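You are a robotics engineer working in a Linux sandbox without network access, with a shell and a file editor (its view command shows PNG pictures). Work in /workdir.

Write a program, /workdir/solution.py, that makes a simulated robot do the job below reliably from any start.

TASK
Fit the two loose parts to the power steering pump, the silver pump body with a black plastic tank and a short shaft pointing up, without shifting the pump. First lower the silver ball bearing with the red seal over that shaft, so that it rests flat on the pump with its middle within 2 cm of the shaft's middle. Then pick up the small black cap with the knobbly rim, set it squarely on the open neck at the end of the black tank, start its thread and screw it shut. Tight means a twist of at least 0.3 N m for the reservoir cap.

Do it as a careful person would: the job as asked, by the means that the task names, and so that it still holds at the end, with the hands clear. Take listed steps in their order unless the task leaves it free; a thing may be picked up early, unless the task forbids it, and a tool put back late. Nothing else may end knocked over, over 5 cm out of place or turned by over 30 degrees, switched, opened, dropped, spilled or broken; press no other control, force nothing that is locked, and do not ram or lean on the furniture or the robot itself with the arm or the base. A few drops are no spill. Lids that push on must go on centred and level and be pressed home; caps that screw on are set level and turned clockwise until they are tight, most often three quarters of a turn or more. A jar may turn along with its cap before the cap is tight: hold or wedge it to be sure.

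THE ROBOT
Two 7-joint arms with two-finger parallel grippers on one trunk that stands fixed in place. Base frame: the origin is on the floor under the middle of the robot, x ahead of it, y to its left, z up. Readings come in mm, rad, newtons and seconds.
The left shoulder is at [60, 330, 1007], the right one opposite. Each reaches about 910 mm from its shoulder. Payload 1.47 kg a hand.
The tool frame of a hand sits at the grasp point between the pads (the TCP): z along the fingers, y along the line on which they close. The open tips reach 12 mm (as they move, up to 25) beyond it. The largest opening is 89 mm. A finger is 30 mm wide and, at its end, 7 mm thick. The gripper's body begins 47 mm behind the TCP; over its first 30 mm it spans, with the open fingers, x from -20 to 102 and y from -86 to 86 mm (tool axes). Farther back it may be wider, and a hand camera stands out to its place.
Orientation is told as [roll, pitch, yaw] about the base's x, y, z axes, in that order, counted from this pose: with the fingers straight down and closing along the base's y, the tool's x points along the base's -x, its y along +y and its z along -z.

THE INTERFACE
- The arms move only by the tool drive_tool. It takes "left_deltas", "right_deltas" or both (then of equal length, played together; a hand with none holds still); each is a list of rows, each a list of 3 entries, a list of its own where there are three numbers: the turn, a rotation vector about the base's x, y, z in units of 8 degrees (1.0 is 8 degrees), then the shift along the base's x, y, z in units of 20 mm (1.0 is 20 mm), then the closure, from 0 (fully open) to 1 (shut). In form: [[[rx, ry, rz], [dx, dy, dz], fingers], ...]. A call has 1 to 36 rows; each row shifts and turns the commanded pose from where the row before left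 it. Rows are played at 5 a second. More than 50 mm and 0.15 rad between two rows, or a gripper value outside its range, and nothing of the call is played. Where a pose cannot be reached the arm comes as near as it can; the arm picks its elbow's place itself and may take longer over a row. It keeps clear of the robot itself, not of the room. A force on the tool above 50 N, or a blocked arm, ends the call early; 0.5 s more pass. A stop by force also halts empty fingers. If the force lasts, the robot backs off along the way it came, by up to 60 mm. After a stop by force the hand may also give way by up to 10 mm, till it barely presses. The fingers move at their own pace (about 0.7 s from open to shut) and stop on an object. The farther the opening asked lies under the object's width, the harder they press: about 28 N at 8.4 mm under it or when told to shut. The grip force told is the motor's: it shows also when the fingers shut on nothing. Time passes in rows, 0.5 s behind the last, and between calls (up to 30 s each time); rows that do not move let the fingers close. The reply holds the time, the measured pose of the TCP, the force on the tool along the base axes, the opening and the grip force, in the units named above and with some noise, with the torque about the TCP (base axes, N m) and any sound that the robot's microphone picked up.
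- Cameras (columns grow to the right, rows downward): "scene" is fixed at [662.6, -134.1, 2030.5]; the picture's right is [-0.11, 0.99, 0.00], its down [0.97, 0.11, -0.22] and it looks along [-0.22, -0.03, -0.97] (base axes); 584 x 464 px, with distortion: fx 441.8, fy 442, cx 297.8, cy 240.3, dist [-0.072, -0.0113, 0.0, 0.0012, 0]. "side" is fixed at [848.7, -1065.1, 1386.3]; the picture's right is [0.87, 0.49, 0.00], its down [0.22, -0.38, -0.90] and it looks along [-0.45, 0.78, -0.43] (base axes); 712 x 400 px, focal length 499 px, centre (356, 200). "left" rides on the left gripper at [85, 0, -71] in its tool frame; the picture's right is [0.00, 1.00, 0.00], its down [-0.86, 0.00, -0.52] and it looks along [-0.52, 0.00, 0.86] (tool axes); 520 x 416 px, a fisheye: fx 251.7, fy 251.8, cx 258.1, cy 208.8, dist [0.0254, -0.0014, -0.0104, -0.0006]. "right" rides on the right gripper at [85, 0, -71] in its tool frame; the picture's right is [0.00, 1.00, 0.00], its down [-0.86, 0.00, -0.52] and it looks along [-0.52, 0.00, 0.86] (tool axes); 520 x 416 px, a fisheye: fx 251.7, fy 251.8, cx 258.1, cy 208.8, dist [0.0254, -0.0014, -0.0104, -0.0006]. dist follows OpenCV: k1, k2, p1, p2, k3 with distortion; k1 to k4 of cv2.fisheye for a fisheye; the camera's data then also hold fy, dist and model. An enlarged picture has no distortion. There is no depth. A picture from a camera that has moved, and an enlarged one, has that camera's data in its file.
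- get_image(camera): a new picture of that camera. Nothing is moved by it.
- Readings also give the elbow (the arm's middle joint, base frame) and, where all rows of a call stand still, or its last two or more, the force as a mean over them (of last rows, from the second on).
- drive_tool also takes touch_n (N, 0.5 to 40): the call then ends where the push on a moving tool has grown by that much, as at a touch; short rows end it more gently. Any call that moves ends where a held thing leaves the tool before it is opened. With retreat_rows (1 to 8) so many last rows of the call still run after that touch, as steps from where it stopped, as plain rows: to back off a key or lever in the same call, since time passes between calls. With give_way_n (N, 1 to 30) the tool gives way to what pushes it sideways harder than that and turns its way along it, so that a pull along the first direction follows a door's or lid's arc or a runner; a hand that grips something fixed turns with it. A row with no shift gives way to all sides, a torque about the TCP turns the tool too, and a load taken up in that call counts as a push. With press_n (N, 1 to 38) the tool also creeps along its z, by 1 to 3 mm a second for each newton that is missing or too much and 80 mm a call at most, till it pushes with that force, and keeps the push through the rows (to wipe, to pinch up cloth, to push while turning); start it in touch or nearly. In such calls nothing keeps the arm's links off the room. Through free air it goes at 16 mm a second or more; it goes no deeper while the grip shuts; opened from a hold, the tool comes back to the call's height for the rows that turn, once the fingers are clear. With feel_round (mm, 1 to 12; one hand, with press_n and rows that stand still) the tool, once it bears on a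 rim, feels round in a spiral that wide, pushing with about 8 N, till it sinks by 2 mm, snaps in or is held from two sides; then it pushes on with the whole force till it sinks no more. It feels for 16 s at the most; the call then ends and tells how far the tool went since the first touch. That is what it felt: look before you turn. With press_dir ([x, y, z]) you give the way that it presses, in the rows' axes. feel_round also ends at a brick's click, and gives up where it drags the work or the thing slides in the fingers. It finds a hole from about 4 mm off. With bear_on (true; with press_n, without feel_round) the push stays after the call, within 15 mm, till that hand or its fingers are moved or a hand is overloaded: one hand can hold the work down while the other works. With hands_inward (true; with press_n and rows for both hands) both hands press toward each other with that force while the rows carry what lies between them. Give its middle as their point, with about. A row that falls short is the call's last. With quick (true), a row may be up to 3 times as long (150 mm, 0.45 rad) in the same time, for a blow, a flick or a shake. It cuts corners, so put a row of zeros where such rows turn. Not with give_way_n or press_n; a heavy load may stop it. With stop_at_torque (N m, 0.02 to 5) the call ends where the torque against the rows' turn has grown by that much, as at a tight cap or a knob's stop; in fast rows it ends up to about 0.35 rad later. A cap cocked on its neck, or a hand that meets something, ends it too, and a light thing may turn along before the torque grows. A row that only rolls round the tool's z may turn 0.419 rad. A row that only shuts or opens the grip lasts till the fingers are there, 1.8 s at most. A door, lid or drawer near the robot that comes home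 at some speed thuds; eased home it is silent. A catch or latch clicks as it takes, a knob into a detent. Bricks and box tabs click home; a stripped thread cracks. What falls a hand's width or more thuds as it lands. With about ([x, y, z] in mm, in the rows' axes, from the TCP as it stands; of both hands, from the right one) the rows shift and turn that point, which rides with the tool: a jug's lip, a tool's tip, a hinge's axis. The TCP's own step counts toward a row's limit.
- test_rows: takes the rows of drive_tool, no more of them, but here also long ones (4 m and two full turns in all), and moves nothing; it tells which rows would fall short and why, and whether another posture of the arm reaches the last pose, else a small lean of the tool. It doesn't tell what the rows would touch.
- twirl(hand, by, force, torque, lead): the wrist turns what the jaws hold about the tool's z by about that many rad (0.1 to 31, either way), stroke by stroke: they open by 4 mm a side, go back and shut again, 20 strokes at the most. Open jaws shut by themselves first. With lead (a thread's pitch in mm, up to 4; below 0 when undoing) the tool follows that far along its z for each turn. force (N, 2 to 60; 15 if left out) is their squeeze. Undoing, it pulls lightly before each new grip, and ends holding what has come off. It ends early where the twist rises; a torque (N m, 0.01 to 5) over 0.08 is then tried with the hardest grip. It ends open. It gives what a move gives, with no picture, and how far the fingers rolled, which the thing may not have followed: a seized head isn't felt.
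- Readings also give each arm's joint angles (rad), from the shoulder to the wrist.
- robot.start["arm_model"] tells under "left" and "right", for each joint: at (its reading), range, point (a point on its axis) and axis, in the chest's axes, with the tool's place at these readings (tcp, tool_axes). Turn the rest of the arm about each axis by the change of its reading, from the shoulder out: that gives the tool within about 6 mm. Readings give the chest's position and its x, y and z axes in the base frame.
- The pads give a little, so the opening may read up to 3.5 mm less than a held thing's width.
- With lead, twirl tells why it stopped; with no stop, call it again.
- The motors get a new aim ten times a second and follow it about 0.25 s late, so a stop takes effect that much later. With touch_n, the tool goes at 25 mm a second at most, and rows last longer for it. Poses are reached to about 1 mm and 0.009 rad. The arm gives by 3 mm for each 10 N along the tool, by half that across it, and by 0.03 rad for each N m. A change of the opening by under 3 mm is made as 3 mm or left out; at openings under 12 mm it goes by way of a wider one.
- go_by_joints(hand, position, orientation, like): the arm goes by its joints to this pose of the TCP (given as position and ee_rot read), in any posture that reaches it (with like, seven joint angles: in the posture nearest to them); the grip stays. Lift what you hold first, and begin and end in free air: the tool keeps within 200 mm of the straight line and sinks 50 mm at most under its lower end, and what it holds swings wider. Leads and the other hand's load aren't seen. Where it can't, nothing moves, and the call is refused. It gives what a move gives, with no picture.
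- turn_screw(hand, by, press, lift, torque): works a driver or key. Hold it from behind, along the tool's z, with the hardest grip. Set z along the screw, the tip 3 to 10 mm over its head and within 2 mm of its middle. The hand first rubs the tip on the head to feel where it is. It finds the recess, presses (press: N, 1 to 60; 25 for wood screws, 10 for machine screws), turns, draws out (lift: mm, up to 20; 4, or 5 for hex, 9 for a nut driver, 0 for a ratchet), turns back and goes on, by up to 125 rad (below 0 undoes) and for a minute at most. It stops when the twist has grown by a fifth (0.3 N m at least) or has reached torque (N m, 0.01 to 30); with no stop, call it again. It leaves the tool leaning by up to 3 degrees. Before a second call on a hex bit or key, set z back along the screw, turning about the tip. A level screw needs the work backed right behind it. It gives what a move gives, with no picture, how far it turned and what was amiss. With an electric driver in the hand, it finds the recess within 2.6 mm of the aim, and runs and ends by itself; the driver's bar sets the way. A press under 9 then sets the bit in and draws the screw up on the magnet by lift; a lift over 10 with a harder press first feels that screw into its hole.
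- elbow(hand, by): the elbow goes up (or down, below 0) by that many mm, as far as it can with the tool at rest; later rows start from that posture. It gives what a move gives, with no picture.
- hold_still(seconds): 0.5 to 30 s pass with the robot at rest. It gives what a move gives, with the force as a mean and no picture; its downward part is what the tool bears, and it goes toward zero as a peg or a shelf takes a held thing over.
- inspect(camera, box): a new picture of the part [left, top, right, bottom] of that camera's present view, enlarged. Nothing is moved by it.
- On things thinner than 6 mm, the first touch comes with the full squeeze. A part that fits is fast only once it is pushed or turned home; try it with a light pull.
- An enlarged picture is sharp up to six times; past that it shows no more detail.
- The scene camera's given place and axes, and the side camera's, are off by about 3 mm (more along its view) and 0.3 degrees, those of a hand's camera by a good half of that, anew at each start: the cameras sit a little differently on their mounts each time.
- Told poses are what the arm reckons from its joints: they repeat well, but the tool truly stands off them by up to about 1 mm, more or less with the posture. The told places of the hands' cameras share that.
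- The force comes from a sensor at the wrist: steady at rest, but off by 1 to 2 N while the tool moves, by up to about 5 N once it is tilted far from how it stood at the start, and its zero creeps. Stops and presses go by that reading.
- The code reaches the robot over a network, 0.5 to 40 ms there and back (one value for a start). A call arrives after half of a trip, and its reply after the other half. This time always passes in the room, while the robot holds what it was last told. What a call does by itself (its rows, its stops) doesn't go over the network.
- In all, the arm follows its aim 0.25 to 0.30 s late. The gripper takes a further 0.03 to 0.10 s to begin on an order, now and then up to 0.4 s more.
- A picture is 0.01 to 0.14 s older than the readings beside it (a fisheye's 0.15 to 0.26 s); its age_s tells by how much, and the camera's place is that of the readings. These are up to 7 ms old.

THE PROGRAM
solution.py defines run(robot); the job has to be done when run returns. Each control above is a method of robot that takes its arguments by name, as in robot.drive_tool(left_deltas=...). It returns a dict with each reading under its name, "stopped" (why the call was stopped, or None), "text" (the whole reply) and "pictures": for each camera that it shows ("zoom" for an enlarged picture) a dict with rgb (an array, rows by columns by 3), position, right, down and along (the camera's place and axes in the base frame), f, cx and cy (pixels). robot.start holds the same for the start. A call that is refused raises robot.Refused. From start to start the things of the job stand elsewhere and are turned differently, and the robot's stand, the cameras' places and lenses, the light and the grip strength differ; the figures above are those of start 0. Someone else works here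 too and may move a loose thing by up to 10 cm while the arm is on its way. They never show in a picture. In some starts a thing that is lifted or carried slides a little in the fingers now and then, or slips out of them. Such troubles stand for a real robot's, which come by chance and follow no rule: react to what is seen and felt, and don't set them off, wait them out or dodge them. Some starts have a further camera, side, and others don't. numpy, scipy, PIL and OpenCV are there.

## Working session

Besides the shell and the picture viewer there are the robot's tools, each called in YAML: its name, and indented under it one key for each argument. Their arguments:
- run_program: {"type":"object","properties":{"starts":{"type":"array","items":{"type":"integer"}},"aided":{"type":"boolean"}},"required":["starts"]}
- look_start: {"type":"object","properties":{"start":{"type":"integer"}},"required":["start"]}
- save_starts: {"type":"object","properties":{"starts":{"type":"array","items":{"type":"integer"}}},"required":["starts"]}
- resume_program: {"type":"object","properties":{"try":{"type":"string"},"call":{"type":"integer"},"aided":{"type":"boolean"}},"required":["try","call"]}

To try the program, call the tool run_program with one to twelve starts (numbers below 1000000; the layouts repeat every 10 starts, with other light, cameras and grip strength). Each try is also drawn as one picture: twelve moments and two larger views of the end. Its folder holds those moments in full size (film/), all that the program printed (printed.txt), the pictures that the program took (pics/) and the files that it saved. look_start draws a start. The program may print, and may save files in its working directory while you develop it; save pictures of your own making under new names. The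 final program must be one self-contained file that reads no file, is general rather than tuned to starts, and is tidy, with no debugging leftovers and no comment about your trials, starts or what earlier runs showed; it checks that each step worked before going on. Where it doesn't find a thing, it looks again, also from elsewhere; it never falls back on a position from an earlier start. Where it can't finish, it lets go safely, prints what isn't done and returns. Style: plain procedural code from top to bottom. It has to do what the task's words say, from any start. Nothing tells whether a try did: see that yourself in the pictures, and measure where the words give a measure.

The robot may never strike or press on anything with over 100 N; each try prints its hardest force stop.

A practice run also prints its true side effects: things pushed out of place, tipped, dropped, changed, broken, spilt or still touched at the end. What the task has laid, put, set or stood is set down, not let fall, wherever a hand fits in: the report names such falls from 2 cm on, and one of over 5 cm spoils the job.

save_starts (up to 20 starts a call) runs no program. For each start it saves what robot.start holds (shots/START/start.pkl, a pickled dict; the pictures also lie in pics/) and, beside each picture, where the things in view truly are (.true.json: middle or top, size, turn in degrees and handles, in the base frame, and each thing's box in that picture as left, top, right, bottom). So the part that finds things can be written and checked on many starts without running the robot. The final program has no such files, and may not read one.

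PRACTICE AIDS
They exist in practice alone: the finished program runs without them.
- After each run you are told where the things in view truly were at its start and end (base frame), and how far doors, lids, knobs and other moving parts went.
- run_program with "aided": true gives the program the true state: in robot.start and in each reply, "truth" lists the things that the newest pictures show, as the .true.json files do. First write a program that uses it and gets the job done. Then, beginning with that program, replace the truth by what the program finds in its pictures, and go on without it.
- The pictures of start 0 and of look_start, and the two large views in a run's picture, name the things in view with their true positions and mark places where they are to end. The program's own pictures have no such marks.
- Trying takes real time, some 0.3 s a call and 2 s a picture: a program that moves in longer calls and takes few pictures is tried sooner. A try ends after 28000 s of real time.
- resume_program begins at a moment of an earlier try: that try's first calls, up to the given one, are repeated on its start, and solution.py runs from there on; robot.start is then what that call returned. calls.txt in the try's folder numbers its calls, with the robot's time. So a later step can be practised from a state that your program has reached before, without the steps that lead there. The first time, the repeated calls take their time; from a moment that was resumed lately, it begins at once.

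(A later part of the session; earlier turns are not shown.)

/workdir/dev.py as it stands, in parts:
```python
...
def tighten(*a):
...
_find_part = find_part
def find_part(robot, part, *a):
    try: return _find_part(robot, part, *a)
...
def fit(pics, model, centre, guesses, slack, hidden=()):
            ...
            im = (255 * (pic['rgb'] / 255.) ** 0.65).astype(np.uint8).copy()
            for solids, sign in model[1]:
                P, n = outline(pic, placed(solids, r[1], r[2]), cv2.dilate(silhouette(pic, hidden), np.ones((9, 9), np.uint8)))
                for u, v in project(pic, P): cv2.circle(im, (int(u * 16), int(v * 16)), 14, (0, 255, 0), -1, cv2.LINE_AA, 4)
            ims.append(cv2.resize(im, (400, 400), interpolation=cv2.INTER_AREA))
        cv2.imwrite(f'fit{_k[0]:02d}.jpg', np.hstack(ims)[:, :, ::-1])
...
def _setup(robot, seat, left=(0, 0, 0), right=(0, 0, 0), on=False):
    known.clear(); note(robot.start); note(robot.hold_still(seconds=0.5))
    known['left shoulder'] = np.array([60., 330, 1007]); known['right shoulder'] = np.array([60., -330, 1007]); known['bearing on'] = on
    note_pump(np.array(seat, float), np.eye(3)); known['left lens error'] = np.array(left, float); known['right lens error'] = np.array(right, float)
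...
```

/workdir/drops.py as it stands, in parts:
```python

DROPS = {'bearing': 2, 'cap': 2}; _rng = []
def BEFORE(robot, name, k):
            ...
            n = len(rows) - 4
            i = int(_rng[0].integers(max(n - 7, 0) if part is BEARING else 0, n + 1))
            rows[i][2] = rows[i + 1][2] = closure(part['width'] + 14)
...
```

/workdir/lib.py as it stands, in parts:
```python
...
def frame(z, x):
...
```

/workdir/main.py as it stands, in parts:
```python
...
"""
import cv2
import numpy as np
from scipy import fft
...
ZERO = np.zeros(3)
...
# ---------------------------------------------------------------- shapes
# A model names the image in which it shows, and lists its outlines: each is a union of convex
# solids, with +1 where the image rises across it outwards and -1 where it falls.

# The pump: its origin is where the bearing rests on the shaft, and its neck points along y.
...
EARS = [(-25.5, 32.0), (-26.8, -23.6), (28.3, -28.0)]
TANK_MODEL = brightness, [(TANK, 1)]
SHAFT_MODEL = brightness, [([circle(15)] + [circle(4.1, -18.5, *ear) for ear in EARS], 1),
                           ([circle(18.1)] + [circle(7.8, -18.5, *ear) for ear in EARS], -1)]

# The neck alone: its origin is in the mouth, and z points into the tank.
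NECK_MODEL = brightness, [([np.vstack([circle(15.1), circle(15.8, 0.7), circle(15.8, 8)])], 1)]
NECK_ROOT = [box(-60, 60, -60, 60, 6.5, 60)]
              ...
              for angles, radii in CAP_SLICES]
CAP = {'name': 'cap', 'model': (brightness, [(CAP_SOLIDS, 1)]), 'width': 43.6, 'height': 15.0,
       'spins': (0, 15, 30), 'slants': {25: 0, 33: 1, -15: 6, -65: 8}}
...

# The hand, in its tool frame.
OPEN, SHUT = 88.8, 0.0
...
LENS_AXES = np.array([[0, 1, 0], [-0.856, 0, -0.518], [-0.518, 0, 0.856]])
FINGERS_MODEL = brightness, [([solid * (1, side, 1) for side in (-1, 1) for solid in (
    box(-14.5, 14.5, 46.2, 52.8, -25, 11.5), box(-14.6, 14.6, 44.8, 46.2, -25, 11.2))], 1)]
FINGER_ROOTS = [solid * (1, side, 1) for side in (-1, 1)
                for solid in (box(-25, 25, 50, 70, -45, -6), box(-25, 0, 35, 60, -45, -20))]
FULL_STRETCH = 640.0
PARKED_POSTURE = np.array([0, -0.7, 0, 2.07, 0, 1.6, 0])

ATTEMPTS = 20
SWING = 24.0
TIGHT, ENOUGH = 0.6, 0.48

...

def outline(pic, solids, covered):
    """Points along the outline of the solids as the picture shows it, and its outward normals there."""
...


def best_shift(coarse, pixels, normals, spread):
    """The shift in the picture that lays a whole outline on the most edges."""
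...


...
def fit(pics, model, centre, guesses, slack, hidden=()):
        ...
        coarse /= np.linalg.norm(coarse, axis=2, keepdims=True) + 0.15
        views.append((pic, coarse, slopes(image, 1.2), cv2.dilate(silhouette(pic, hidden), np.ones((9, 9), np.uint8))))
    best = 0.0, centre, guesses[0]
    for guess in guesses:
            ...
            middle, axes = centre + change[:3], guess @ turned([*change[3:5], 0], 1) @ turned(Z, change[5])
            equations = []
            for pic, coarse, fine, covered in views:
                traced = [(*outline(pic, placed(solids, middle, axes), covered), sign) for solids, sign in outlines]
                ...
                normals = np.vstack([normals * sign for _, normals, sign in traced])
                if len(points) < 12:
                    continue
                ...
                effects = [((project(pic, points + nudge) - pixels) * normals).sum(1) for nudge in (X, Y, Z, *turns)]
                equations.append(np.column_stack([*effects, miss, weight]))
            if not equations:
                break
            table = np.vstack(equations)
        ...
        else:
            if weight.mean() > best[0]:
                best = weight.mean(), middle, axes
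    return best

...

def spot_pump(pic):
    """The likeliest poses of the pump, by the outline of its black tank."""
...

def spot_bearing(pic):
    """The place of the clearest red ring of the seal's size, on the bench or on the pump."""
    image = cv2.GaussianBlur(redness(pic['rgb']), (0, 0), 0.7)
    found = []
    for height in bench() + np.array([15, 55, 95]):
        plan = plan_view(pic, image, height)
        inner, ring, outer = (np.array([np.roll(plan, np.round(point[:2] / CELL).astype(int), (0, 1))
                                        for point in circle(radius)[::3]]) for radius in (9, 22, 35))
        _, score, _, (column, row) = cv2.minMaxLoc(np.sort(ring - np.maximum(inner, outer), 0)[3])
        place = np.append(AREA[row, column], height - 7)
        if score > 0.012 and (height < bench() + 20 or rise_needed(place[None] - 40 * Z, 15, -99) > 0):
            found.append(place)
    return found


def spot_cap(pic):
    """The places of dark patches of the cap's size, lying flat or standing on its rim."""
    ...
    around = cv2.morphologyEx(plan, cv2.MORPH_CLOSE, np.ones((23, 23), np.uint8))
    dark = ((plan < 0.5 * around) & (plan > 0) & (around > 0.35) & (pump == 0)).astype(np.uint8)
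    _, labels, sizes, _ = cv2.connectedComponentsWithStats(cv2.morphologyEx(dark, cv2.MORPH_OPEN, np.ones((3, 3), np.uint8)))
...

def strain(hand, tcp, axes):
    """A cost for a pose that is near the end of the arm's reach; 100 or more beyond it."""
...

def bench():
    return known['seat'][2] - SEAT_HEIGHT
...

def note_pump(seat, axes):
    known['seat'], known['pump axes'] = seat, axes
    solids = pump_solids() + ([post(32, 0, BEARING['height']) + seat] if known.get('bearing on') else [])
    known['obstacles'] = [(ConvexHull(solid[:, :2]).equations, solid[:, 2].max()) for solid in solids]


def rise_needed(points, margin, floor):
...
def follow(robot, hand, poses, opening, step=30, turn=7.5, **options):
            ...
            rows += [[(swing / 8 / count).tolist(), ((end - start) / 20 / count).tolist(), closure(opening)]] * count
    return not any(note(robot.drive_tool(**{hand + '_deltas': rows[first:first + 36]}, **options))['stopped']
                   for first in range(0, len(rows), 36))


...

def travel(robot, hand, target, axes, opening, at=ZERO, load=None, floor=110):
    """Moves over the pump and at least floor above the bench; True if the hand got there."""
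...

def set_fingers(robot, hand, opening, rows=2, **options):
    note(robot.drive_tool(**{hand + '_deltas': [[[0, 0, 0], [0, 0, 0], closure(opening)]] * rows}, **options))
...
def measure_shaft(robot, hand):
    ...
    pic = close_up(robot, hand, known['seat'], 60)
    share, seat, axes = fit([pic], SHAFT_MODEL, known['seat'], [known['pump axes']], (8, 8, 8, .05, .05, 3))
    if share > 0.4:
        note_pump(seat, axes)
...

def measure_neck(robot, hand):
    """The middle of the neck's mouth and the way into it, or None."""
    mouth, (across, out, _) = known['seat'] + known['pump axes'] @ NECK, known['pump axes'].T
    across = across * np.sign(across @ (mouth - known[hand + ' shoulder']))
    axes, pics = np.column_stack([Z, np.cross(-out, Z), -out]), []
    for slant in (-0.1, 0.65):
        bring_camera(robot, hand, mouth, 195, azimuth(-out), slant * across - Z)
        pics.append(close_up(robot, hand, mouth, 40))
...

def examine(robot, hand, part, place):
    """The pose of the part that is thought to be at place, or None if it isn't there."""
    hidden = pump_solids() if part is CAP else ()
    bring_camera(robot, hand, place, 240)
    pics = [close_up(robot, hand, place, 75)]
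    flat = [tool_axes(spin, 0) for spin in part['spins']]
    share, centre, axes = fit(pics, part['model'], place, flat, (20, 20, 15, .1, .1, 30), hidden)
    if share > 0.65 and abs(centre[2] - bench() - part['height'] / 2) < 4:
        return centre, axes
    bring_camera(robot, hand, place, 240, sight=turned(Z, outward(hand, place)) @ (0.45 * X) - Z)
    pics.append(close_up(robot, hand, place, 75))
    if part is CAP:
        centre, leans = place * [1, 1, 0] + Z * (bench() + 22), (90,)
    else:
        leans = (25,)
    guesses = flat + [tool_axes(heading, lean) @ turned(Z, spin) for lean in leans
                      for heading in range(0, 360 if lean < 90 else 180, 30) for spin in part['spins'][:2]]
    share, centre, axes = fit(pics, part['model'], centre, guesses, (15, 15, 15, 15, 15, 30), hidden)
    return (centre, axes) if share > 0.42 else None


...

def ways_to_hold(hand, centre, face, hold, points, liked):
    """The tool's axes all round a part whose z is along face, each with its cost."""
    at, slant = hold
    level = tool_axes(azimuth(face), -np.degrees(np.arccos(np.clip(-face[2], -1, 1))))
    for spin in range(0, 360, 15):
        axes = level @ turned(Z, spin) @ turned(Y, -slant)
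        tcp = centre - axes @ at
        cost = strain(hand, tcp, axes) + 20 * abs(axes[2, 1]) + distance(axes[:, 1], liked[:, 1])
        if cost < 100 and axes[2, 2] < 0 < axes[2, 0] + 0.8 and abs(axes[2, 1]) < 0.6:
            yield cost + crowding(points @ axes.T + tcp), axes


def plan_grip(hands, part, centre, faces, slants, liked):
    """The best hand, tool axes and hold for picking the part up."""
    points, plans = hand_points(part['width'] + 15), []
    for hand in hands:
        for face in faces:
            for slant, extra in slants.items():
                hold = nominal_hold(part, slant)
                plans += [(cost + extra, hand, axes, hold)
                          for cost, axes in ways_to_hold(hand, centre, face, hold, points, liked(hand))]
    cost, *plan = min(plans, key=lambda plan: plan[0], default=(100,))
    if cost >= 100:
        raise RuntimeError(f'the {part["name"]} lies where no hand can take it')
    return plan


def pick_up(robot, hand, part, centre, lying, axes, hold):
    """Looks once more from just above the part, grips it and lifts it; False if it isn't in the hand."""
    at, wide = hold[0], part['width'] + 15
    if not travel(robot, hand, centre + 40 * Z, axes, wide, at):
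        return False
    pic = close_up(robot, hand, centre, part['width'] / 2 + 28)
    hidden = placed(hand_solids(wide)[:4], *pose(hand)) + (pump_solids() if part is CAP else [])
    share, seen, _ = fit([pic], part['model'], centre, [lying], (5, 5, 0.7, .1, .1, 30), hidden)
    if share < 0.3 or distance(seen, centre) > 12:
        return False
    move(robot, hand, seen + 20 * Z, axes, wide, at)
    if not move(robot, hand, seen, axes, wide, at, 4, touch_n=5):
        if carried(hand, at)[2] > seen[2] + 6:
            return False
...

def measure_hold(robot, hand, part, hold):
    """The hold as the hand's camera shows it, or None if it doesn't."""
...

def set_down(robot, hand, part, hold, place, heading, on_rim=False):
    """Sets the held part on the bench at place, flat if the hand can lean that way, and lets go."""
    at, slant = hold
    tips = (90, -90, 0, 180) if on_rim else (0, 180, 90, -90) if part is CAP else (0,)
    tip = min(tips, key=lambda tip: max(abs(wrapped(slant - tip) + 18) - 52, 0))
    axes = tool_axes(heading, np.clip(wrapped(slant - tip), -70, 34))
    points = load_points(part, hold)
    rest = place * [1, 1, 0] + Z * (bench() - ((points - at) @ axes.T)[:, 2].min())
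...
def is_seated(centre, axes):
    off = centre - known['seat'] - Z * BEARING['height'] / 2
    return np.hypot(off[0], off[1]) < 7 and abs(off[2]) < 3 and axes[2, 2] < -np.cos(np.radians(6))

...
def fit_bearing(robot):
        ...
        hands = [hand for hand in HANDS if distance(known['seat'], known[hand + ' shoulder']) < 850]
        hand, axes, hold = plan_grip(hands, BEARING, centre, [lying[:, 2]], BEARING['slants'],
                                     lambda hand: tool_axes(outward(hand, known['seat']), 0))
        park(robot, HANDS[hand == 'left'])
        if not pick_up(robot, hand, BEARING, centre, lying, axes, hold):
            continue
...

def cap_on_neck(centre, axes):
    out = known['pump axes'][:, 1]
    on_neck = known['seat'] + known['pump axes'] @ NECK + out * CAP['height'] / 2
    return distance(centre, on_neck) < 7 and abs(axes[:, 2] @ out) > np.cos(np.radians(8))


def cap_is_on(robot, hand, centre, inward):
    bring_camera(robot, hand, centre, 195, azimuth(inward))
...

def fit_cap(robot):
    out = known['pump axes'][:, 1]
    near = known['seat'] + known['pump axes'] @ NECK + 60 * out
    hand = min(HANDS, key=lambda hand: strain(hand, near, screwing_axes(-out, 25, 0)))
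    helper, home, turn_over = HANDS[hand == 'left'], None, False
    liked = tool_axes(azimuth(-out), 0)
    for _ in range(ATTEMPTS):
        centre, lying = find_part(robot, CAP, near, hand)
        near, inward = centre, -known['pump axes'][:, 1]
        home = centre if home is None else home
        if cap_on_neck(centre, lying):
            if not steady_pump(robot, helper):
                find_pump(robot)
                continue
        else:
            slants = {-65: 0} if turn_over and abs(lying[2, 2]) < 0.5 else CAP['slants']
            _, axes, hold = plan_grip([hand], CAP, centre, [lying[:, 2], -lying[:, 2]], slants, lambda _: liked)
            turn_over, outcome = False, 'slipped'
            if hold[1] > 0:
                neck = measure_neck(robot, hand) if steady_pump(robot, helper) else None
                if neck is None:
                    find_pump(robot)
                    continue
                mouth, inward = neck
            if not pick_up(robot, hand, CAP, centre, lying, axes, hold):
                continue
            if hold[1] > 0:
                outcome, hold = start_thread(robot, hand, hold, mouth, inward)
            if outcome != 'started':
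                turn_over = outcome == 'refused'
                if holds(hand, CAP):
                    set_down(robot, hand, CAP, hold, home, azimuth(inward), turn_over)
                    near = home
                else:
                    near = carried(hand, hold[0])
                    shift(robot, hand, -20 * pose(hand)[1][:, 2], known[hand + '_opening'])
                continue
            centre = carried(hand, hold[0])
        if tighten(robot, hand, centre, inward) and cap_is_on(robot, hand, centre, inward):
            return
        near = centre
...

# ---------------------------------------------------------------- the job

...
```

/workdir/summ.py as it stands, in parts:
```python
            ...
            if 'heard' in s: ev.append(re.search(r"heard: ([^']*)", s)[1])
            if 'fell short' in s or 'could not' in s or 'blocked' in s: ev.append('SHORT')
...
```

```bash
cd /workdir && cp main.py main_v1.py && python - <<'EOF'
s = open('main.py').read()
def rep(a, b, n=1):
    global s
    assert s.count(a) == n, (s.count(a), a)
    s = s.replace(a, b)
def block(start, end, new):
    global s
    i = s.index(start); j = s.index(end, i)
    s = s[:i] + new + s[j:]

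rep('import cv2\n', 'from collections import namedtuple\n\nimport cv2\n')
rep("""# A model names the image in which it shows, and lists its outlines: each is a union of convex
# solids, with +1 where the image rises across it outwards and -1 where it falls.
""", """# A model names the image in which it shows, and lists its outlines. Each is a union of convex solids.
# Its sign is +1 where the image rises across it outwards and -1 where it falls. A flat mark shows only
# from the side that it is facing, +1 or -1 along the model's z.

Outline = namedtuple('Outline', 'solids sign facing', defaults=(1, 0))
""")
rep("TANK_MODEL = brightness, [(TANK, 1)]", "TANK_MODEL = brightness, [Outline(TANK)]")
rep("""[([circle(15)] + [circle(4.1, -18.5, *ear) for ear in EARS], 1),
                           ([circle(18.1)]""", """[Outline([circle(15)] + [circle(4.1, -18.5, *ear) for ear in EARS]),
                           Outline([circle(18.1)]""")
rep("[([np.vstack([circle(15.1), circle(15.8, 0.7), circle(15.8, 8)])], 1)]", "[Outline([np.vstack([circle(15.1), circle(15.8, 0.7), circle(15.8, 8)])])]")
block("CAP = {'name'", "# The hand, in its tool frame.", """SEALS = [Outline([circle(radius, 7.3 * face)], sign, face) for radius, sign in ((25, -1), (19.35, 1)) for face in (-1, 1)]
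CAP = {'name': 'cap', 'model': (brightness, [Outline(CAP_SOLIDS)]), 'width': 43.6, 'height': 15.0,
       'spins': (0, 15, 30), 'slants': {25: 0, 33: 1, -15: 6, -45: 7, -65: 8, -90: 8}}
BEARING = {'name': 'bearing', 'model': (redness, SEALS), 'width': 62.0, 'height': 16.0,
           'spins': (0,), 'slants': {-15: 0, -28: 1, 15: 2, -45: 3, -65: 6, -90: 8}}

""")
rep("""[([solid * (1, side, 1) for side in (-1, 1) for solid in (
    box(-14.5, 14.5, 46.2, 52.8, -25, 11.5), box(-14.6, 14.6, 44.8, 46.2, -25, 11.2))], 1)]""",
"""[Outline([solid * (1, side, 1) for side in (-1, 1) for solid in (
    box(-14.5, 14.5, 46.2, 52.8, -25, 11.5), box(-14.6, 14.6, 44.8, 46.2, -25, 11.2))])]""")
rep("FULL_STRETCH = 640.0\n", "\n# The arm: where its wrist lies in the tool frame, and how far from the shoulder that can go.\nWRIST = np.array([0.0, 0.0, -247.0])\nWRIST_OFFSET, FULL_STRETCH = 76.0, 640.0\n")

block("def outline(", "def best_shift", '''def trace(pic, solids, clear):
    """Points along the outline of the solids in the picture, its outward normals, and which are in the clear."""
    hulls = [solid[cv2.convexHull(project(pic, solid).astype(np.float32), returnPoints=False).ravel()]
             for solid in solids]
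    starts, ends = np.vstack(hulls), np.vstack([np.roll(hull, -1, 0) for hull in hulls])
    runs = project(pic, ends) - project(pic, starts)
    lengths = np.linalg.norm(runs, axis=1) + 1e-9
    walked = np.cumsum(lengths)
    marks = np.linspace(0.01, 0.999, int(np.clip(walked[-1] / 4, 20, 900))) * walked[-1]
    edge = np.searchsorted(walked, marks)
    points = ends[edge] + (starts - ends)[edge] * ((walked[edge] - marks) / lengths[edge])[:, None]
    normals = runs[edge][:, ::-1] * [1, -1] / lengths[edge, None]
    beside = (project(pic, points) + 2.5 * normals)[None]
    outer = sample(1 - silhouette(pic, solids).astype(np.float32), beside)[0] > 0.6
    return points[outer], normals[outer], sample(clear, beside)[0][outer] > 0.6


def shown_edges(pic, outlines, centre, axes, clear):
    """The points of a model's outlines that show, the ways in which the image rises there, and how many are hidden."""
    towards = axes[:, 2] @ unit(pic['position'] - centre)
    points, normals, hidden = np.zeros((0, 3)), np.zeros((0, 2)), 0
    for solids, sign, facing in outlines:
        if facing == 0 or facing * towards > 0.2:
            traced, outwards, shown = trace(pic, placed(solids, centre, axes), clear)
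            points, normals = np.vstack([points, traced[shown]]), np.vstack([normals, sign * outwards[shown]])
            hidden += np.sum(~shown)
    return points, normals, hidden


''')
rep("""        views.append((pic, coarse, slopes(image, 1.2), cv2.dilate(silhouette(pic, hidden), np.ones((9, 9), np.uint8))))
""", """        clear = 1 - cv2.dilate(silhouette(pic, hidden), np.ones((9, 9), np.uint8)).astype(np.float32)
        views.append((pic, coarse, slopes(image, 1.2), clear))
""")
block("            equations = []\n", "                if len(points) < 12:", """            equations, shares = [], []
            for pic, coarse, fine, clear in views:
                points, normals, unseen = shown_edges(pic, outlines, middle, axes, clear)
""")
rep("""                equations.append(np.column_stack([*effects, miss, weight]))
""", """                equations.append(np.column_stack([*effects, miss, weight]))
                shares.append(weight.sum() / max(len(points), 0.4 * (len(points) + unseen)))
""")
rep("""            if weight.mean() > best[0]:
                best = weight.mean(), middle, axes
""", """            share = sum(shares) / (0.9 * len(shares) + 0.1 * len(views))
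            if share > best[0]:
                best = share, middle, axes
""")

block("def spot_bearing", "def spot_cap", '''def spot_bearing(pic):
    """The places, on the bench or on the pump, with most of a thin red line such as the seal makes."""
    image = cv2.GaussianBlur(redness(pic['rgb']), (0, 0), 0.7)
    found = []
    for height in bench() + np.array([15, 55, 95]):
        lines = cv2.morphologyEx(plan_view(pic, image, height), cv2.MORPH_TOPHAT, np.ones((5, 5), np.uint8))
        score = cv2.GaussianBlur(np.maximum(lines - 0.06, 0), (0, 0), 8) * near_pump()
        peaks = (score == cv2.dilate(score, np.ones((21, 21), np.uint8))) & (score > max(0.001, 0.4 * score.max()))
        places = [np.append(place, height - 7) for place in AREA[peaks]]
        found += [place for place in places if height < bench() + 20 or rise_needed(place[None] - 40 * Z, 0, -99) > 0]
    return found


''')
rep("""def spot_pump(pic):""", '''def near_pump():
    """Which cells of a plan view an arm can reach, not too far from the pump."""
    seat, left, right = (np.linalg.norm(AREA - known[name][:2], axis=2)
                         for name in ('seat', 'left shoulder', 'right shoulder'))
    return (seat < 560) & (np.minimum(left, right) < 870)


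def spot_pump(pic):''')
rep("& (around > 0.35) & (pump == 0))", "& (around > 0.35) & (pump == 0) & near_pump())")

block("def strain(", "def bench()", '''def stretch(hand, tcp, axes):
    x, y, z = axes.T @ (tcp - known[hand + ' shoulder']) + WRIST
    return np.hypot(np.hypot(x, y) - WRIST_OFFSET, z)


def strain(hand, tcp, axes):
    """A cost for a pose that is near the end of the arm's reach; 100 or more beyond it."""
    length, roll = stretch(hand, tcp, axes), abs(wrist_roll(hand, tcp, axes))
    beyond = max(length - FULL_STRETCH, roll - 130, 0)
    return max(length - 600, 0) / 20 + (roll / 90)**2 + (100 + beyond if beyond else 0)


''')
rep("""    return not any(note(robot.drive_tool(**{hand + '_deltas': rows[first:first + 36]}, **options))['stopped']
                   for first in range(0, len(rows), 36))
""", """    for first in range(0, len(rows), 36):
        reply = note(robot.drive_tool(**{hand + '_deltas': rows[first:first + 36]}, **options))
        if reply['stopped'] or 'out of reach' in reply['text']:
            return False
    return True
""")
block("def travel(", "def set_fingers", '''def detour(hand, tcp, axes, points, floor):
    """How far the hand must draw back and rise there, to stay in reach and clear of pump and bench."""
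    for back in range(0, 200, 10):
        nearer = tcp - turned(Z, outward(hand, tcp)) @ (back * X)
        rise = rise_needed(points @ axes.T + nearer, 8, floor)
        if stretch(hand, nearer + rise * Z, axes) < FULL_STRETCH:
            break
    return back, rise


def travel(robot, hand, target, axes, opening, at=ZERO, load=None, floor=110):
    """Moves over the pump and at least floor above the bench; True if the hand got there."""
    points = hand_points(known[hand + '_opening']) if load is None else load
    poses = straight_to(hand, target, axes, at, 30 if load is None else 20)
    detours = np.array([detour(hand, tcp, there, points, floor) for tcp, there in poses])
    path = []
    for i, (tcp, there) in enumerate(poses):
        back, rise = detours[max(i - 1, 0):i + 2].max(0)
        path.append((tcp + turned(Z, outward(hand, tcp)) @ [-back, 0, rise], there))
    return (follow(robot, hand, [poses[0], *path, poses[-1]], opening, 42 if load is None else 28)
            and distance(carried(hand, at), target) < 6)


''')
rep("""    share, seat, axes = fit([pic], SHAFT_MODEL, known['seat'], [known['pump axes']], (8, 8, 8, .05, .05, 3))
""", """    share, seat, axes = fit([pic], SHAFT_MODEL, known['seat'], [known['pump axes']], (8, 8, 8, .05, .05, 3),
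                            seated_bearing())
""")
rep("""    solids = pump_solids() + ([post(32, 0, BEARING['height']) + seat] if known.get('bearing on') else [])
    known['obstacles'] = [(ConvexHull(solid[:, :2]).equations, solid[:, 2].max()) for solid in solids]
""", """    known['obstacles'] = [(ConvexHull(solid[:, :2]).equations, solid[:, 2].max())
                          for solid in pump_solids() + seated_bearing()]
""")
rep("""def note_pump(""", """def seated_bearing():
    return [post(32, 0, BEARING['height']) + known['seat']] if known.get('bearing on') else []


def note_pump(""")

block("def examine(", "def find_part", '''def examine(robot, hand, part, place):
    """The pose of the part that is thought to be at place, or None if it isn't there."""
    hidden = pump_solids() if part is CAP else ()
    bring_camera(robot, hand, place, 240)
    pics = [close_up(robot, hand, place, 75)]
    flat = [tool_axes(spin, 0) for spin in part['spins']]
    share, centre, axes = fit(pics, part['model'], place, flat, (20, 20, 15, .1, .1, 30), hidden)
    if share > 0.65 and abs(centre[2] - bench() - part['height'] / 2) < 4:
        return centre, axes
    place = centre if share > 0.65 else np.append(place[:2], max(place[2], bench() + 24))
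    for aslant in (0.55 * X, -0.55 * Y * np.sign(known[hand + ' shoulder'][1])):
        bring_camera(robot, hand, place, 240, sight=turned(Z, outward(hand, place)) @ aslant - Z)
        pics.append(close_up(robot, hand, place, 75))
    tilted = [tool_axes(heading, lean) @ turned(Z, spin) for lean in (30, 60, 90)
              for heading in range(0, 360 if lean < 90 else 180, 30) for spin in part['spins'][:2]]
    share, centre, axes = fit(pics, part['model'], place, flat + tilted, (15, 15, 15, 15, 15, 30), hidden)
    return (centre, axes) if share > 0.42 else None


''')

block("def ways_to_hold", "def measure_hold", '''def ways_to_hold(hand, centre, face, hold, points, liked):
    """The tool's axes all round a part whose z is along face, each with its cost; the forearm stays off the bench."""
    at, slant = hold
    level = tool_axes(azimuth(face), -np.degrees(np.arccos(np.clip(-face[2], -1, 1))))
    for spin in range(0, 360, 15):
        axes = level @ turned(Z, spin) @ turned(Y, -slant)
        tcp = centre - axes @ at
        wrist = (tcp + axes @ WRIST)[2] - bench()
        cost = (strain(hand, tcp, axes) + 20 * abs(axes[2, 1]) + distance(axes[:, 1], liked[:, 1])
                + max(170 - wrist, 0) / 15)
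        if cost < 100 and wrist > 128 and axes[2, 0] > -0.8 and abs(axes[2, 1]) < 0.6:
            yield cost + crowding(points @ axes.T + tcp), axes


def plan_grip(hands, part, centre, lying, slants, liked):
    """The best hand, tool axes and hold for picking the part up, other than those that failed there."""
    points, plans = hand_points(part['width'] + 15), []
    failed = [axes for place, axes in known['failed grips'] if distance(place, centre) < 8]
    for hand in hands:
        for face in (lying[:, 2], -lying[:, 2]):
            for slant, extra in slants.items():
                hold = nominal_hold(part, slant)
                plans += [(cost + extra + sum(10 for other in failed if distance(axes, other) < 0.7), hand, axes, hold)
                          for cost, axes in ways_to_hold(hand, centre, face, hold, points, liked(hand))]
    cost, *plan = min(plans, key=lambda plan: plan[0], default=(100,))
    if cost >= 100:
        raise RuntimeError(f'the {part["name"]} lies where no hand can take it')
    return plan


def straddle(robot, hand, part, centre, axes, hold):
    """Looks once more from just above the part and lowers the open fingers round it; True if they got there."""
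    (at, slant), wide = hold, part['width'] + 15
    if not travel(robot, hand, centre + 40 * Z, axes, wide, at):
        return False
    pic = close_up(robot, hand, centre, part['width'] / 2 + 28)
    hidden = placed(hand_solids(wide)[:4], *pose(hand)) + (pump_solids() if part is CAP else [])
    guesses = [axes @ turned(Y, slant) @ turned(Z, spin) for spin in part['spins']]
    share, seen, _ = fit([pic], part['model'], centre, guesses, (5, 5, 0.7, 1, 1, 30), hidden)
    if share < 0.3 or distance(seen, centre) > 12:
        return False
    move(robot, hand, seen + 24 * Z, axes, wide, at)
    if not move(robot, hand, seen, axes, wide, at, 4, touch_n=5):
        if carried(hand, at)[2] > seen[2] + 6:
            return False
        shift(robot, hand, 3 * Z, wide)
    return True


def pick_up(robot, hand, part, centre, axes, hold):
    """Grips the part and lifts it; False if it isn't in the hand."""
    if not straddle(robot, hand, part, centre, axes, hold):
        known['failed grips'].append((centre, axes))
        return False
    set_fingers(robot, hand, SHUT, 1)
    if holds(hand, part):
        shift(robot, hand, 22 * Z, SHUT, 8)
    else:
        known['failed grips'].append((centre, axes))
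    if holds(hand, part):
        return True
    set_fingers(robot, hand, part['width'] + 15)
    return False


''')
block("def set_down", "    points = load_points(part, hold)", '''def set_down(robot, hand, part, hold, place, heading, on_rim=False):
    """Sets the held part on the bench at place, as near flat or on its rim as the hand can lean, and lets go."""
    at, slant = hold
    axes = tool_axes(heading, np.clip(slant - (90 if on_rim else 0), -58, 34))
''')
rep("abs(off[2]) < 3 and axes[2, 2] < -np.cos(np.radians(6))", "abs(off[2]) < 3 and abs(axes[2, 2]) > np.cos(np.radians(6))")
rep("plan_grip(hands, BEARING, centre, [lying[:, 2]], BEARING['slants'],", "plan_grip(hands, BEARING, centre, lying, BEARING['slants'],")
rep("pick_up(robot, hand, BEARING, centre, lying, axes, hold)", "pick_up(robot, hand, BEARING, centre, axes, hold)")

block("def fit_cap", "# ---------------------------------------------------------------- the job", '''def fit_cap(robot):
    mouth, inward = neck()
    near, liked = mouth - ROOM * inward, tool_axes(azimuth(inward), 0)
    hand = min(HANDS, key=lambda hand: strain(hand, mouth, screwing_axes(inward, 25, 0)))
    helper, turn_over = HANDS[hand == 'left'], False
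    for _ in range(ATTEMPTS):
        centre, lying = find_part(robot, CAP, near, hand)
        near, (mouth, inward) = centre, neck()
        if cap_on_neck(centre, lying):
            if not steady_pump(robot, helper):
                find_pump(robot)
                continue
        else:
            slants = {-65: 0} if turn_over and abs(lying[2, 2]) < 0.5 else CAP['slants']
            _, axes, hold = plan_grip([hand], CAP, centre, lying, slants, lambda _: liked)
            # A cap that is taken awkwardly or from close by the neck is first laid in a better place.
            ready, outcome = hold[1] > 0 and distance(centre, mouth) > 0.7 * ROOM, 'awkward'
            if ready:
                measured = measure_neck(robot, hand) if steady_pump(robot, helper) else None
                if measured is None:
                    find_pump(robot)
                    continue
                mouth, inward = measured
            if not pick_up(robot, hand, CAP, centre, axes, hold):
                continue
            if ready:
                outcome, hold = start_thread(robot, hand, hold, mouth, inward)
            if outcome != 'started':
                turn_over = outcome == 'refused'
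                if holds(hand, CAP):
                    set_down(robot, hand, CAP, hold, mouth - ROOM * inward, azimuth(inward), turn_over)
                else:
                    shift(robot, hand, -20 * pose(hand)[1][:, 2], known[hand + '_opening'])
                near = carried(hand, hold[0])
                continue
            centre = carried(hand, hold[0])
        if tighten(robot, hand, centre, inward) and cap_is_on(robot, hand, centre, inward):
            return
        near = centre
    raise RuntimeError('the cap could not be screwed tight')


''')
rep("""def note_pump(""", '''def neck():
    """The middle of the neck's mouth and the way into it, as the pump's pose gives them."""
    return known['seat'] + known['pump axes'] @ NECK, -known['pump axes'][:, 1]


def note_pump(''')
block("def cap_on_neck", "def cap_is_on", '''def cap_on_neck(centre, axes):
    mouth, inward = neck()
    return distance(centre, mouth - inward * CAP['height'] / 2) < 7 and abs(axes[:, 2] @ inward) > np.cos(np.radians(8))


''')
block("def measure_neck", "    for slant in (-0.1", '''def measure_neck(robot, hand):
    """The middle of the neck's mouth and the way into it, as two close views show them, or None."""
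    mouth, inward = neck()
    axes, pics = np.column_stack([Z, np.cross(inward, Z), inward]), []
    across = axes[:, 1] * np.sign(axes[:, 1] @ (mouth - known[hand + ' shoulder']))
''')
rep("bring_camera(robot, hand, mouth, 195, azimuth(-out), slant", "bring_camera(robot, hand, mouth, 195, azimuth(inward), slant")
rep("SWING = 24.0\n", "ROOM = 170.0\nSWING = 24.0\n")
rep("""    note(robot.start)
    for hand in HANDS:""", """    known['failed grips'] = []
    note(robot.start)
    for hand in HANDS:""")
open('main.py', 'w').write(s)

d = open('dev.py').read()
i = d.index("            for solids, sign in model[1]:"); j = d.index("            ims.append(")
d = d[:i] + """            P, n, _ = shown_edges(pic, model[1], r[1], r[2], 1 - cv2.dilate(silhouette(pic, hidden), np.ones((9, 9), np.uint8)).astype(np.float32))
            for u, v in project(pic, P): cv2.circle(im, (int(u * 16), int(v * 16)), 14, (0, 255, 0), -1, cv2.LINE_AA, 4)
""" + d[j:]
d = d.replace("known.clear(); note(robot.start);", "known.clear(); known['failed grips'] = []; note(robot.start);")
open('dev.py', 'w').write(d)
t = open('summ.py').read()
t = t.replace("if 'fell short' in s or 'could not' in s or 'blocked' in s: ev.append('SHORT')", "if 'out of reach' in s or 'blocked' in s: ev.append('SHORT')\n            if 'leant' in s: ev.append('LEANT')")
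open('summ.py', 'w').write(t)
EOF
python -m pyflakes main.py 2>/dev/null; python -c "import main"; cat main.py dev.py drops.py > solution.py; wc -l main.py
```

```text
1051 main.py
```

run_program:
  starts: [15]
  aided: true

```text
start 15: the program ran to its end; ended at 342 s after 221 calls; force stops 0; side effects: none; picture: runs/039_start15/film.png
truly, at the start (base frame, mm): sealed ball bearing middle [568.0, -381.0, 868.0], turned 77.0 degrees; power steering pump middle [646.0, -56.0, 900.0], turned 0.0 degrees; pump shaft middle [624.0, -123.0, 953.0], turned to 0.0 degrees (shut 0.0, open 360.0); reservoir cap middle [570.0, 220.0, 867.0], turned -90.0 degrees
truly, at the end (base frame, mm): sealed ball bearing middle [626.0, -123.0, 948.0], turned -172.0 degrees; power steering pump middle [646.0, -56.0, 900.0], turned 0.0 degrees; pump shaft middle [624.0, -122.0, 953.0], turned to -0.0 degrees (shut 0.0, open 360.0)
truly, parts that move: pump shaft turns from 0 (shut) to 360 (open) degrees: 0 at the start, 0 to 0 on the way, -0 at the end
Done: the bearing rests on the pump round the shaft, and the cap is tight.
```

```bash
cd /workdir && python summ.py '039'; cat > tr.sh <<'EOF'
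#!/bin/bash
grep "TRUE\|DROP\|plan_grip\|pick_up ->\|start_thread ->\|bearing_is_on ->\|set_down\|find_part ->" $1/log.txt | sed "s/'size': \[[^]]*\], //; s/, 'foot_top_z.*//; s/{'centre': //; s/^ *//; s/plan_grip -> //; s/pick_up -> //; s/find_part -> /SEEN/; s/'yaw': [-0-9.]*, //; s/, (\[[^]]*\], \([-0-9.]*\)))/ \1)/; s/.*set_down.*/SD/; s/\.0\b//g" | cut -c1-70 | awk '/^SEEN/{print ""} {printf "%s; ", $0}'; echo
EOF
chmod +x tr.sh; ./tr.sh runs/039_start15
```

```text
039_start15 FP#0 Pb-15#22 DROP !bearing_is_on FP#35 Pb-15#49 DROP Pc25#76 DROP slipped Pc25#102 DROP slipped Pc25#120 SD#127 SLIP Pc25#137 SD#144 Pc25#164 started tw29:0.72 | low [0.04, 0.47, 0.47] Done

SEEN([ 568.4 -381.6  866.9], [-0, -0, -1]); TRUE [568, -381, 868], 'tilt': 0; (right, [0.25, 0.06, -0.97] -15); True; DROP bearing 11 16; bearing_is_on -> False; 
SEEN([ 569.2 -229.8  865.8], [0, 0, -1]); TRUE [569, -230, 868], 'tilt': 180; (right, [0.25, 0.08, -0.97] -15); True; DROP bearing 10 11; bearing_is_on -> True; 
SEEN([570.8 219.7 866.6], [0, -0, -1]); TRUE [570, 220, 867], 'tilt': 0; (left, [-0, 0.42, -0.91] 25); True; DROP cap 1 14; start_thread -> (slipped 25); 
SEEN([572.3 211.7 867.1], [0, -0, -1]); TRUE [572, 212, 867], 'tilt': 0; (left, [-0.03, 0.42, -0.91] 25); True; DROP cap 9 14; start_thread -> (slipped 25); 
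SEEN([590.6 114.1 866.6], [-0, -0, -1]); TRUE [590, 114, 867], 'tilt': 0; (left, [-0.31, -0.28, -0.91] 25); True; SD; 
SEEN([591.3 129.5 866.6], [0, -0, -1]); TRUE [591, 130, 867], 'tilt': 0; (left, [-0.33, -0.27, -0.91] 25); True; SD; 
SEEN([600.7 219.7 866.6], [0, -0, -1]); TRUE [600, 220, 867], 'tilt': 0; (left, [-0.04, 0.42, -0.91] 25); True; start_thread -> (started 25.11); 
```

```bash
cd /workdir && sed -i "s/DROPS = {'bearing': 2, 'cap': 2}/DROPS = {'bearing': 3, 'cap': 3}/; s/i = int(_rng\[0\].integers(max(n - 7, 0) if part is BEARING else 0, n + 1))/i = int(_rng[0].integers(max(n - 6, 0), n - 1) if part is BEARING else _rng[0].integers(max(n - 4, 0), n + 2))/" drops.py && cat main.py dev.py drops.py > solution.py
```

```text
(no output)
```

run_program:
  starts: [10,11,12,17,18,19]
  aided: true

```text
start 10: the program ran to its end; ended at 493 s after 302 calls; force stops 0; side effects: none; picture: runs/040_start10/film.png
truly, at the start (base frame, mm): sealed ball bearing middle [754.0, -443.0, 868.0], turned -167.0 degrees; power steering pump middle [696.0, -56.0, 900.0], turned 0.0 degrees; reservoir cap middle [620.0, 220.0, 867.0], turned -90.0 degrees; pump shaft middle [674.0, -123.0, 953.0], turned to 0.0 degrees (shut 0.0, open 360.0)
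truly, at the end (base frame, mm): sealed ball bearing middle [674.0, -123.0, 948.0], turned -123.0 degrees; power steering pump middle [696.0, -56.0, 900.0], turned 0.0 degrees; pump shaft middle [674.0, -122.0, 953.0], turned to -0.0 degrees (shut 0.0, open 360.0)
truly, parts that move: pump shaft turns from 0 (shut) to 360 (open) degrees: 0 at the start, 0 to 0 on the way, -0 at the end
Done: the bearing rests on the pump round the shaft, and the cap is tight.

start 11: the program ran to its end; ended at 190 s after 119 calls; force stops 0; side effects: bearing on the floor; picture: runs/040_start11/film.png
truly, at the start (base frame, mm): sealed ball bearing middle [595.0, -276.0, 868.0], turned -139.0 degrees; power steering pump middle [696.0, -6.0, 900.0], turned 0.0 degrees; pump shaft middle [674.0, -73.0, 953.0], turned to 0.0 degrees (shut 0.0, open 360.0); reservoir cap middle [620.0, 270.0, 867.0], turned -90.0 degrees
truly, at the end (base frame, mm): sealed ball bearing middle [652.0, -2334.0, 8.0], turned 79.0 degrees; power steering pump middle [696.0, -6.0, 900.0], turned 0.0 degrees; reservoir cap middle [620.0, 270.0, 867.0], turned -90.0 degrees
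truly, parts that move: pump shaft turns from 0 (shut) to 360 (open) degrees: 0 at the start, -0.2 to 0 on the way, -0.2 at the end; degreaser spray bottle trigger turns from 0 (shut) to 20 (open) degrees: -0 at the start, -0 to -0 on the way, -0 at the end
Stopped: the bearing was not found
Not done: the bearing is not on the shaft; the cap is not screwed shut.

start 12: the program ran to its end; ended at 461 s after 294 calls; force stops 0; side effects: none; picture: runs/040_start12/film.png
truly, at the start (base frame, mm): sealed ball bearing middle [565.0, -406.0, 868.0], turned -110.0 degrees; power steering pump middle [646.0, -6.0, 900.0], turned 0.0 degrees; pump shaft middle [624.0, -73.0, 953.0], turned to 0.0 degrees (shut 0.0, open 360.0); reservoir cap middle [570.0, 270.0, 867.0], turned -90.0 degrees
truly, at the end (base frame, mm): sealed ball bearing middle [624.0, -72.0, 948.0], turned -112.0 degrees; power steering pump middle [646.0, -6.0, 900.0], turned 0.0 degrees; reservoir cap middle [600.0, 108.0, 904.0], turned 0.0 degrees; pump shaft middle [624.0, -72.0, 953.0], turned to -0.0 degrees (shut 0.0, open 360.0)
truly, parts that move: pump shaft turns from 0 (shut) to 360 (open) degrees: 0 at the start, 0 to 0 on the way, -0 at the end
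Done: the bearing rests on the pump round the shaft, and the cap is tight.

start 17: the program ran to its end; ended at 709 s after 443 calls; force stops 0; side effects: none; picture: runs/040_start17/film.png
truly, at the start (base frame, mm): sealed ball bearing middle [676.0, -363.0, 868.0], turned 103.0 degrees; power steering pump middle [646.0, -56.0, 900.0], turned 0.0 degrees; reservoir cap middle [570.0, 220.0, 867.0], turned -90.0 degrees; pump shaft middle [624.0, -123.0, 953.0], turned to 0.0 degrees (shut 0.0, open 360.0)
truly, at the end (base frame, mm): sealed ball bearing middle [624.0, -123.0, 948.0], turned -157.0 degrees; power steering pump middle [646.0, -56.0, 900.0], turned 0.0 degrees; pump shaft middle [624.0, -122.0, 953.0], turned to -0.0 degrees (shut 0.0, open 360.0)
truly, parts that move: pump shaft turns from 0 (shut) to 360 (open) degrees: 0 at the start, 0 to 0 on the way, -0 at the end
Done: the bearing rests on the pump round the shaft, and the cap is tight.

start 18: the program ran to its end; ended at 464 s after 291 calls; force stops 0; side effects: none; picture: runs/040_start18/film.png
truly, at the start (base frame, mm): sealed ball bearing middle [572.0, -429.0, 868.0], turned -110.0 degrees; power steering pump middle [696.0, -6.0, 900.0], turned 0.0 degrees; reservoir cap middle [620.0, 270.0, 867.0], turned -90.0 degrees
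truly, at the end (base frame, mm): sealed ball bearing middle [674.0, -71.0, 948.0], turned -177.0 degrees; power steering pump middle [696.0, -6.0, 900.0], turned 0.0 degrees
truly, parts that move: pump shaft turns from 0 (shut) to 360 (open) degrees: 0 at the start, 0 to 0 on the way, -0 at the end
Done: the bearing rests on the pump round the shaft, and the cap is tight.

start 19: the program ran to its end; ended at 506 s after 310 calls; force stops 0; side effects: none; picture: runs/040_start19/film.png
truly, at the start (base frame, mm): sealed ball bearing middle [713.0, -416.0, 868.0], turned -170.0 degrees; power steering pump middle [746.0, -6.0, 900.0], turned 0.0 degrees; reservoir cap middle [670.0, 270.0, 867.0], turned -90.0 degrees; pump shaft middle [724.0, -73.0, 953.0], turned to 0.0 degrees (shut 0.0, open 360.0)
truly, at the end (base frame, mm): sealed ball bearing middle [725.0, -72.0, 948.0], turned -150.0 degrees; power steering pump middle [747.0, -6.0, 900.0], turned -1.0 degrees
truly, parts that move: pump shaft turns from 0 (shut) to 360 (open) degrees: 0 at the start, 0 to 0.7 on the way, 0.7 at the end
Done: the bearing rests on the pump round the shaft, and the cap is tight.
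```

```bash
cd /workdir && python summ.py '040'
```

```text
040_start10 FP#0 Pb-15#22 !pick_up Pb-15#31 DROP thud !bearing_is_on FP#44 Pb-15#57 DROP !bearing_is_on FP#70 Pb-15#83 SLIP !pick_up Pb-15#97 DROP !bearing_is_on FP#110 Pb-28#123 Pc25#156 DROP slipped Pc25#174 SD#181 DROP Pc25#200 DROP slipped Pc25#218 SD#225 Pc25#245 started tw29:0.71 | low [0.01, 0.03, 0.03] Done
040_start11 FP#0 Pb-15#22 DROP !bearing_is_on FP#35 Pb-15#49 DROP !bearing_is_on FP#62 Pb-15#75 DROP thud, thud !bearing_is_on FP#88 | low [0.03, 0.03, 0.03] Stop
040_start12 FP#0 Pb-15#23 DROP !bearing_is_on FP#36 Pb-15#49 DROP SLIP !bearing_is_on FP#62 Pb-28#75 DROP !bearing_is_on FP#88 Pb-65#119 Pc25#161 DROP slipped SD#171 DROP Pc25#192 DROP slipped Pc25#210 SD#217 Pc25#237 started tw29:0.58 | low [0.02, 0.03, 0.03] Done
040_start17 FP#0 Pb-15#23 DROP SLIP !bearing_is_on FP#36 Pb-15#49 DROP !bearing_is_on FP#62 Pb-15#75 DROP thud !bearing_is_on FP#88 Pb-45#101 Pc25#149 DROP slipped SLIP Pc25#166 SD#173 DROP Pc25#193 DROP slipped Pc25#211 SD#218 Pc25#238 refused SD#267 Pc-65#287 SD#294 SLIP Pc25#313 refused SD#342 Pc-65#361 SD#368 Pc25#388 started tw27:0.67 | low [0.02, 0.02, 0.03] Done
040_start18 FP#0 Pb-15#23 !pick_up Pb-15#32 DROP SLIP !bearing_is_on FP#45 Pb-15#58 DROP !bearing_is_on FP#71 Pb-28#84 DROP !bearing_is_on FP#97 Pb-15#110 Pc25#143 DROP slipped Pc25#160 SD#167 DROP SLIP SHORT Pc25#187 DROP slipped Pc25#205 SD#212 Pc25#232 started tw31:0.67 | low [0.01, 0.02, 0.02] Done
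040_start19 FP#0 Pb-15#23 !pick_up Pb-15#32 DROP !bearing_is_on FP#45 Pb-65#67 DROP !bearing_is_on FP#80 Pb-28#93 DROP !bearing_is_on FP#106 Pb-15#119 SLIP !bearing_is_on FP#132 Pb-28#145 Pc25#178 DROP slipped Pc25#196 SD#203 DROP SLIP SHORT Pc25#222 DROP slipped SD#232 Pc25#254 started tw29:0.64 | low [0.01, 0.02, 0.03] Done
```

```bash
cd /workdir && for s in 12 17 19; do ./tr.sh runs/040_start$s | sed 's/SEEN(\[\([^]]*\)\], \[\([^]]*\)\]);/S \1|\2;/; s/bearing_is_on/on/; s/start_thread -> //' | grep -v "'tilt': 0; (right, \[[^]]*\] -15); True; DROP bearing [0-9 ]*; on -> False" | cut -c1-175; done; grep -h "out of reach" runs/040_start1[89]/log.txt | cut -c1-250
```

```text
S  629.  -178.8  865.8|0, 0, -1; TRUE [628, -179, 868], 'tilt': 180; (right, [0.17, 0.19, -0.97] -15); True; DROP bearing 7 9; on -> False; 
S  633.6 -174.3  865.9|0, 0, -1; TRUE [633, -175, 868], 'tilt': 180; (right, [0.2, 0.42, -0.88] -28); True; DROP bearing 7 11; on -> False; 
S  614.3 -138.   889.2|0.23, -0.97, 0.01; TRUE [614, -139, 891], 'tilt': 90; (right, [-0.1, 0.4, -0.91] -65); True; on -> True; 
S 570.7 269.5 867.8|-0, -0, -1; TRUE [570, 270, 867], 'tilt': 0; (left, [-0.12, 0.4, -0.91] 25); True; DROP cap 14 14; (slipped 32.45); SD; DROP cap 15 16; 
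S 604.  274.  867.5|-0, -0, -1; TRUE [603, 274, 867], 'tilt': 0; (left, [-0.08, 0.41, -0.91] 25); True; DROP cap 12 14; (slipped 25); 
S 601.8 136.7 867.9|-0, -0, -1; TRUE [601, 137, 867], 'tilt': 0; (left, [-0.03, -0.42, -0.91] 25); True; SD; 
S 600.6 271.1 868. |-0, -0, -1; TRUE [600, 271, 867], 'tilt': 0; (left, [-0.14, 0.4, -0.91] 25); True; (started 26.01); 

S  611.4 -286.   865.6|0, 0, -1; TRUE [612, -286, 868], 'tilt': 180; (right, [0.25, 0.06, -0.97] -15); True; DROP bearing 6 12; on -> False; 
S  615.5 -199.2  865.4|0, 0, -1; TRUE [616, -199, 868], 'tilt': 180; (right, [0.08, 0.7, -0.71] -45); True; on -> True; 
S 570.4 219.  867.7|-0, -0, -1; TRUE [570, 220, 867], 'tilt': 0; (left, [-0.04, 0.42, -0.91] 25); True; DROP cap 13 14; (slipped 25); 
S 597.8 142.1 868.3|-0, 0, -1; TRUE [598, 143, 867], 'tilt': 180; (left, [-0.38, -0.19, -0.91] 25); True; SD; DROP cap 14 17; 
S 610.6 209.4 868.1|0, -0, -1; TRUE [610, 210, 867], 'tilt': 180; (left, [-0.04, 0.42, -0.91] 25); True; DROP cap 11 14; (slipped 25); 
S 607.   95.1 868.6|0, -0, -1; TRUE [607, 96, 867], 'tilt': 180; (left, [-0.14, -0.4, -0.91] 25); True; SD; 
S 599.7 221.  868.4|-0, -0, -1; TRUE [599, 222, 867], 'tilt': 180; (left, [-0.1, 0.41, -0.91] 25); True; (refused 24.62); SD; 
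S 603.6 222.8 881.9|-0.02, -1, 0; TRUE [603, 224, 882], 'tilt': 90; (left, [0.01, 0.42, -0.91] -65); True; SD; 
S 598.4 202.1 868.3|-0, -0, -1; TRUE [598, 203, 867], 'tilt': 180; (left, [-0.04, 0.42, -0.91] 25); True; (refused 23.71); SD; 
S 600.2 222.1 882.6|-0, -1, 0.01; TRUE [600, 223, 882], 'tilt': 90; (left, [0, 0.42, -0.91] -65); True; SD; 
S 599.3 220.6 868. |-0, -0, -1; TRUE [599, 221, 867], 'tilt': 0; (left, [-0.09, 0.41, -0.91] 25); True; (started 25.12); 

S  712.8 -416.6  867. |0, 0, -1; TRUE [713, -416, 868], 'tilt': 0; (right, [0.25, 0.08, -0.97] -15); False; 
S  730.6 -123.   891.3|0.02, -1, -0.01; TRUE [730, -123, 891], 'tilt': 90; (right, [-0.01, 0.43, -0.9] -65); True; DROP bearing 14 17; on -> False; 
S  725.7 -160.   865.5|-0, 0, -1; TRUE [726, -160, 868], 'tilt': 180; (right, [0.2, 0.43, -0.88] -28); True; DROP bearing 5 9; on -> False; 
S  708.6 -199.7  867.1|-0, 0, -1; TRUE [709, -199, 868], 'tilt': 0; (right, [0.22, 0.13, -0.97] -15); True; on -> False; 
S  712.7 -158.9  867.4|-0, 0, -1; TRUE [713, -158, 868], 'tilt': 0; (right, [0.24, 0.4, -0.88] -28); True; on -> True; 
S 669.5 269.5 866.3|0, -0, -1; TRUE [670, 270, 867], 'tilt': 0; (left, [-0.05, 0.42, -0.91] 25); True; DROP cap 11 14; (slipped 25); 
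S 699.8 133.6 866.2|0, 0, -1; TRUE [701, 134, 867], 'tilt': 0; (left, [-0.03, -0.42, -0.91] 25); True; SD; DROP cap 26 26; 
S 629.8 223.1 866.2|-0, -0, -1; TRUE [630, 223, 867], 'tilt': 0; (left, [0, 0.42, -0.91] 25); True; DROP cap 14 14; (slipped 28.74); SD; 
S 702.5 268.3 866.1|-0, -0, -1; TRUE [703, 269, 867], 'tilt': 0; (left, [-0, 0.42, -0.91] 25); True; (started 24.50); 
   . 172 left {} [648.8, 239.3, 990.2] F [-0.8, -0.6, 0.1] T [0.1, -0.12, -0.06] op 58.5 ['left hand out of reach, approached as far as the arm can: row 3 (row 3: the arm is stretched; short by 19.0 mm and 0.0 rad)']
   . 208 left {} [634.4, 232.4, 972.2] F [-0.1, 0.1, 0.0] T [-0.02, -0.01, 0.0] op 58.7 ['left hand out of reach, approached as far as the arm can: row 2 (row 2: the arm is stretched; short by 18.0 mm and 0.0 rad)']
```

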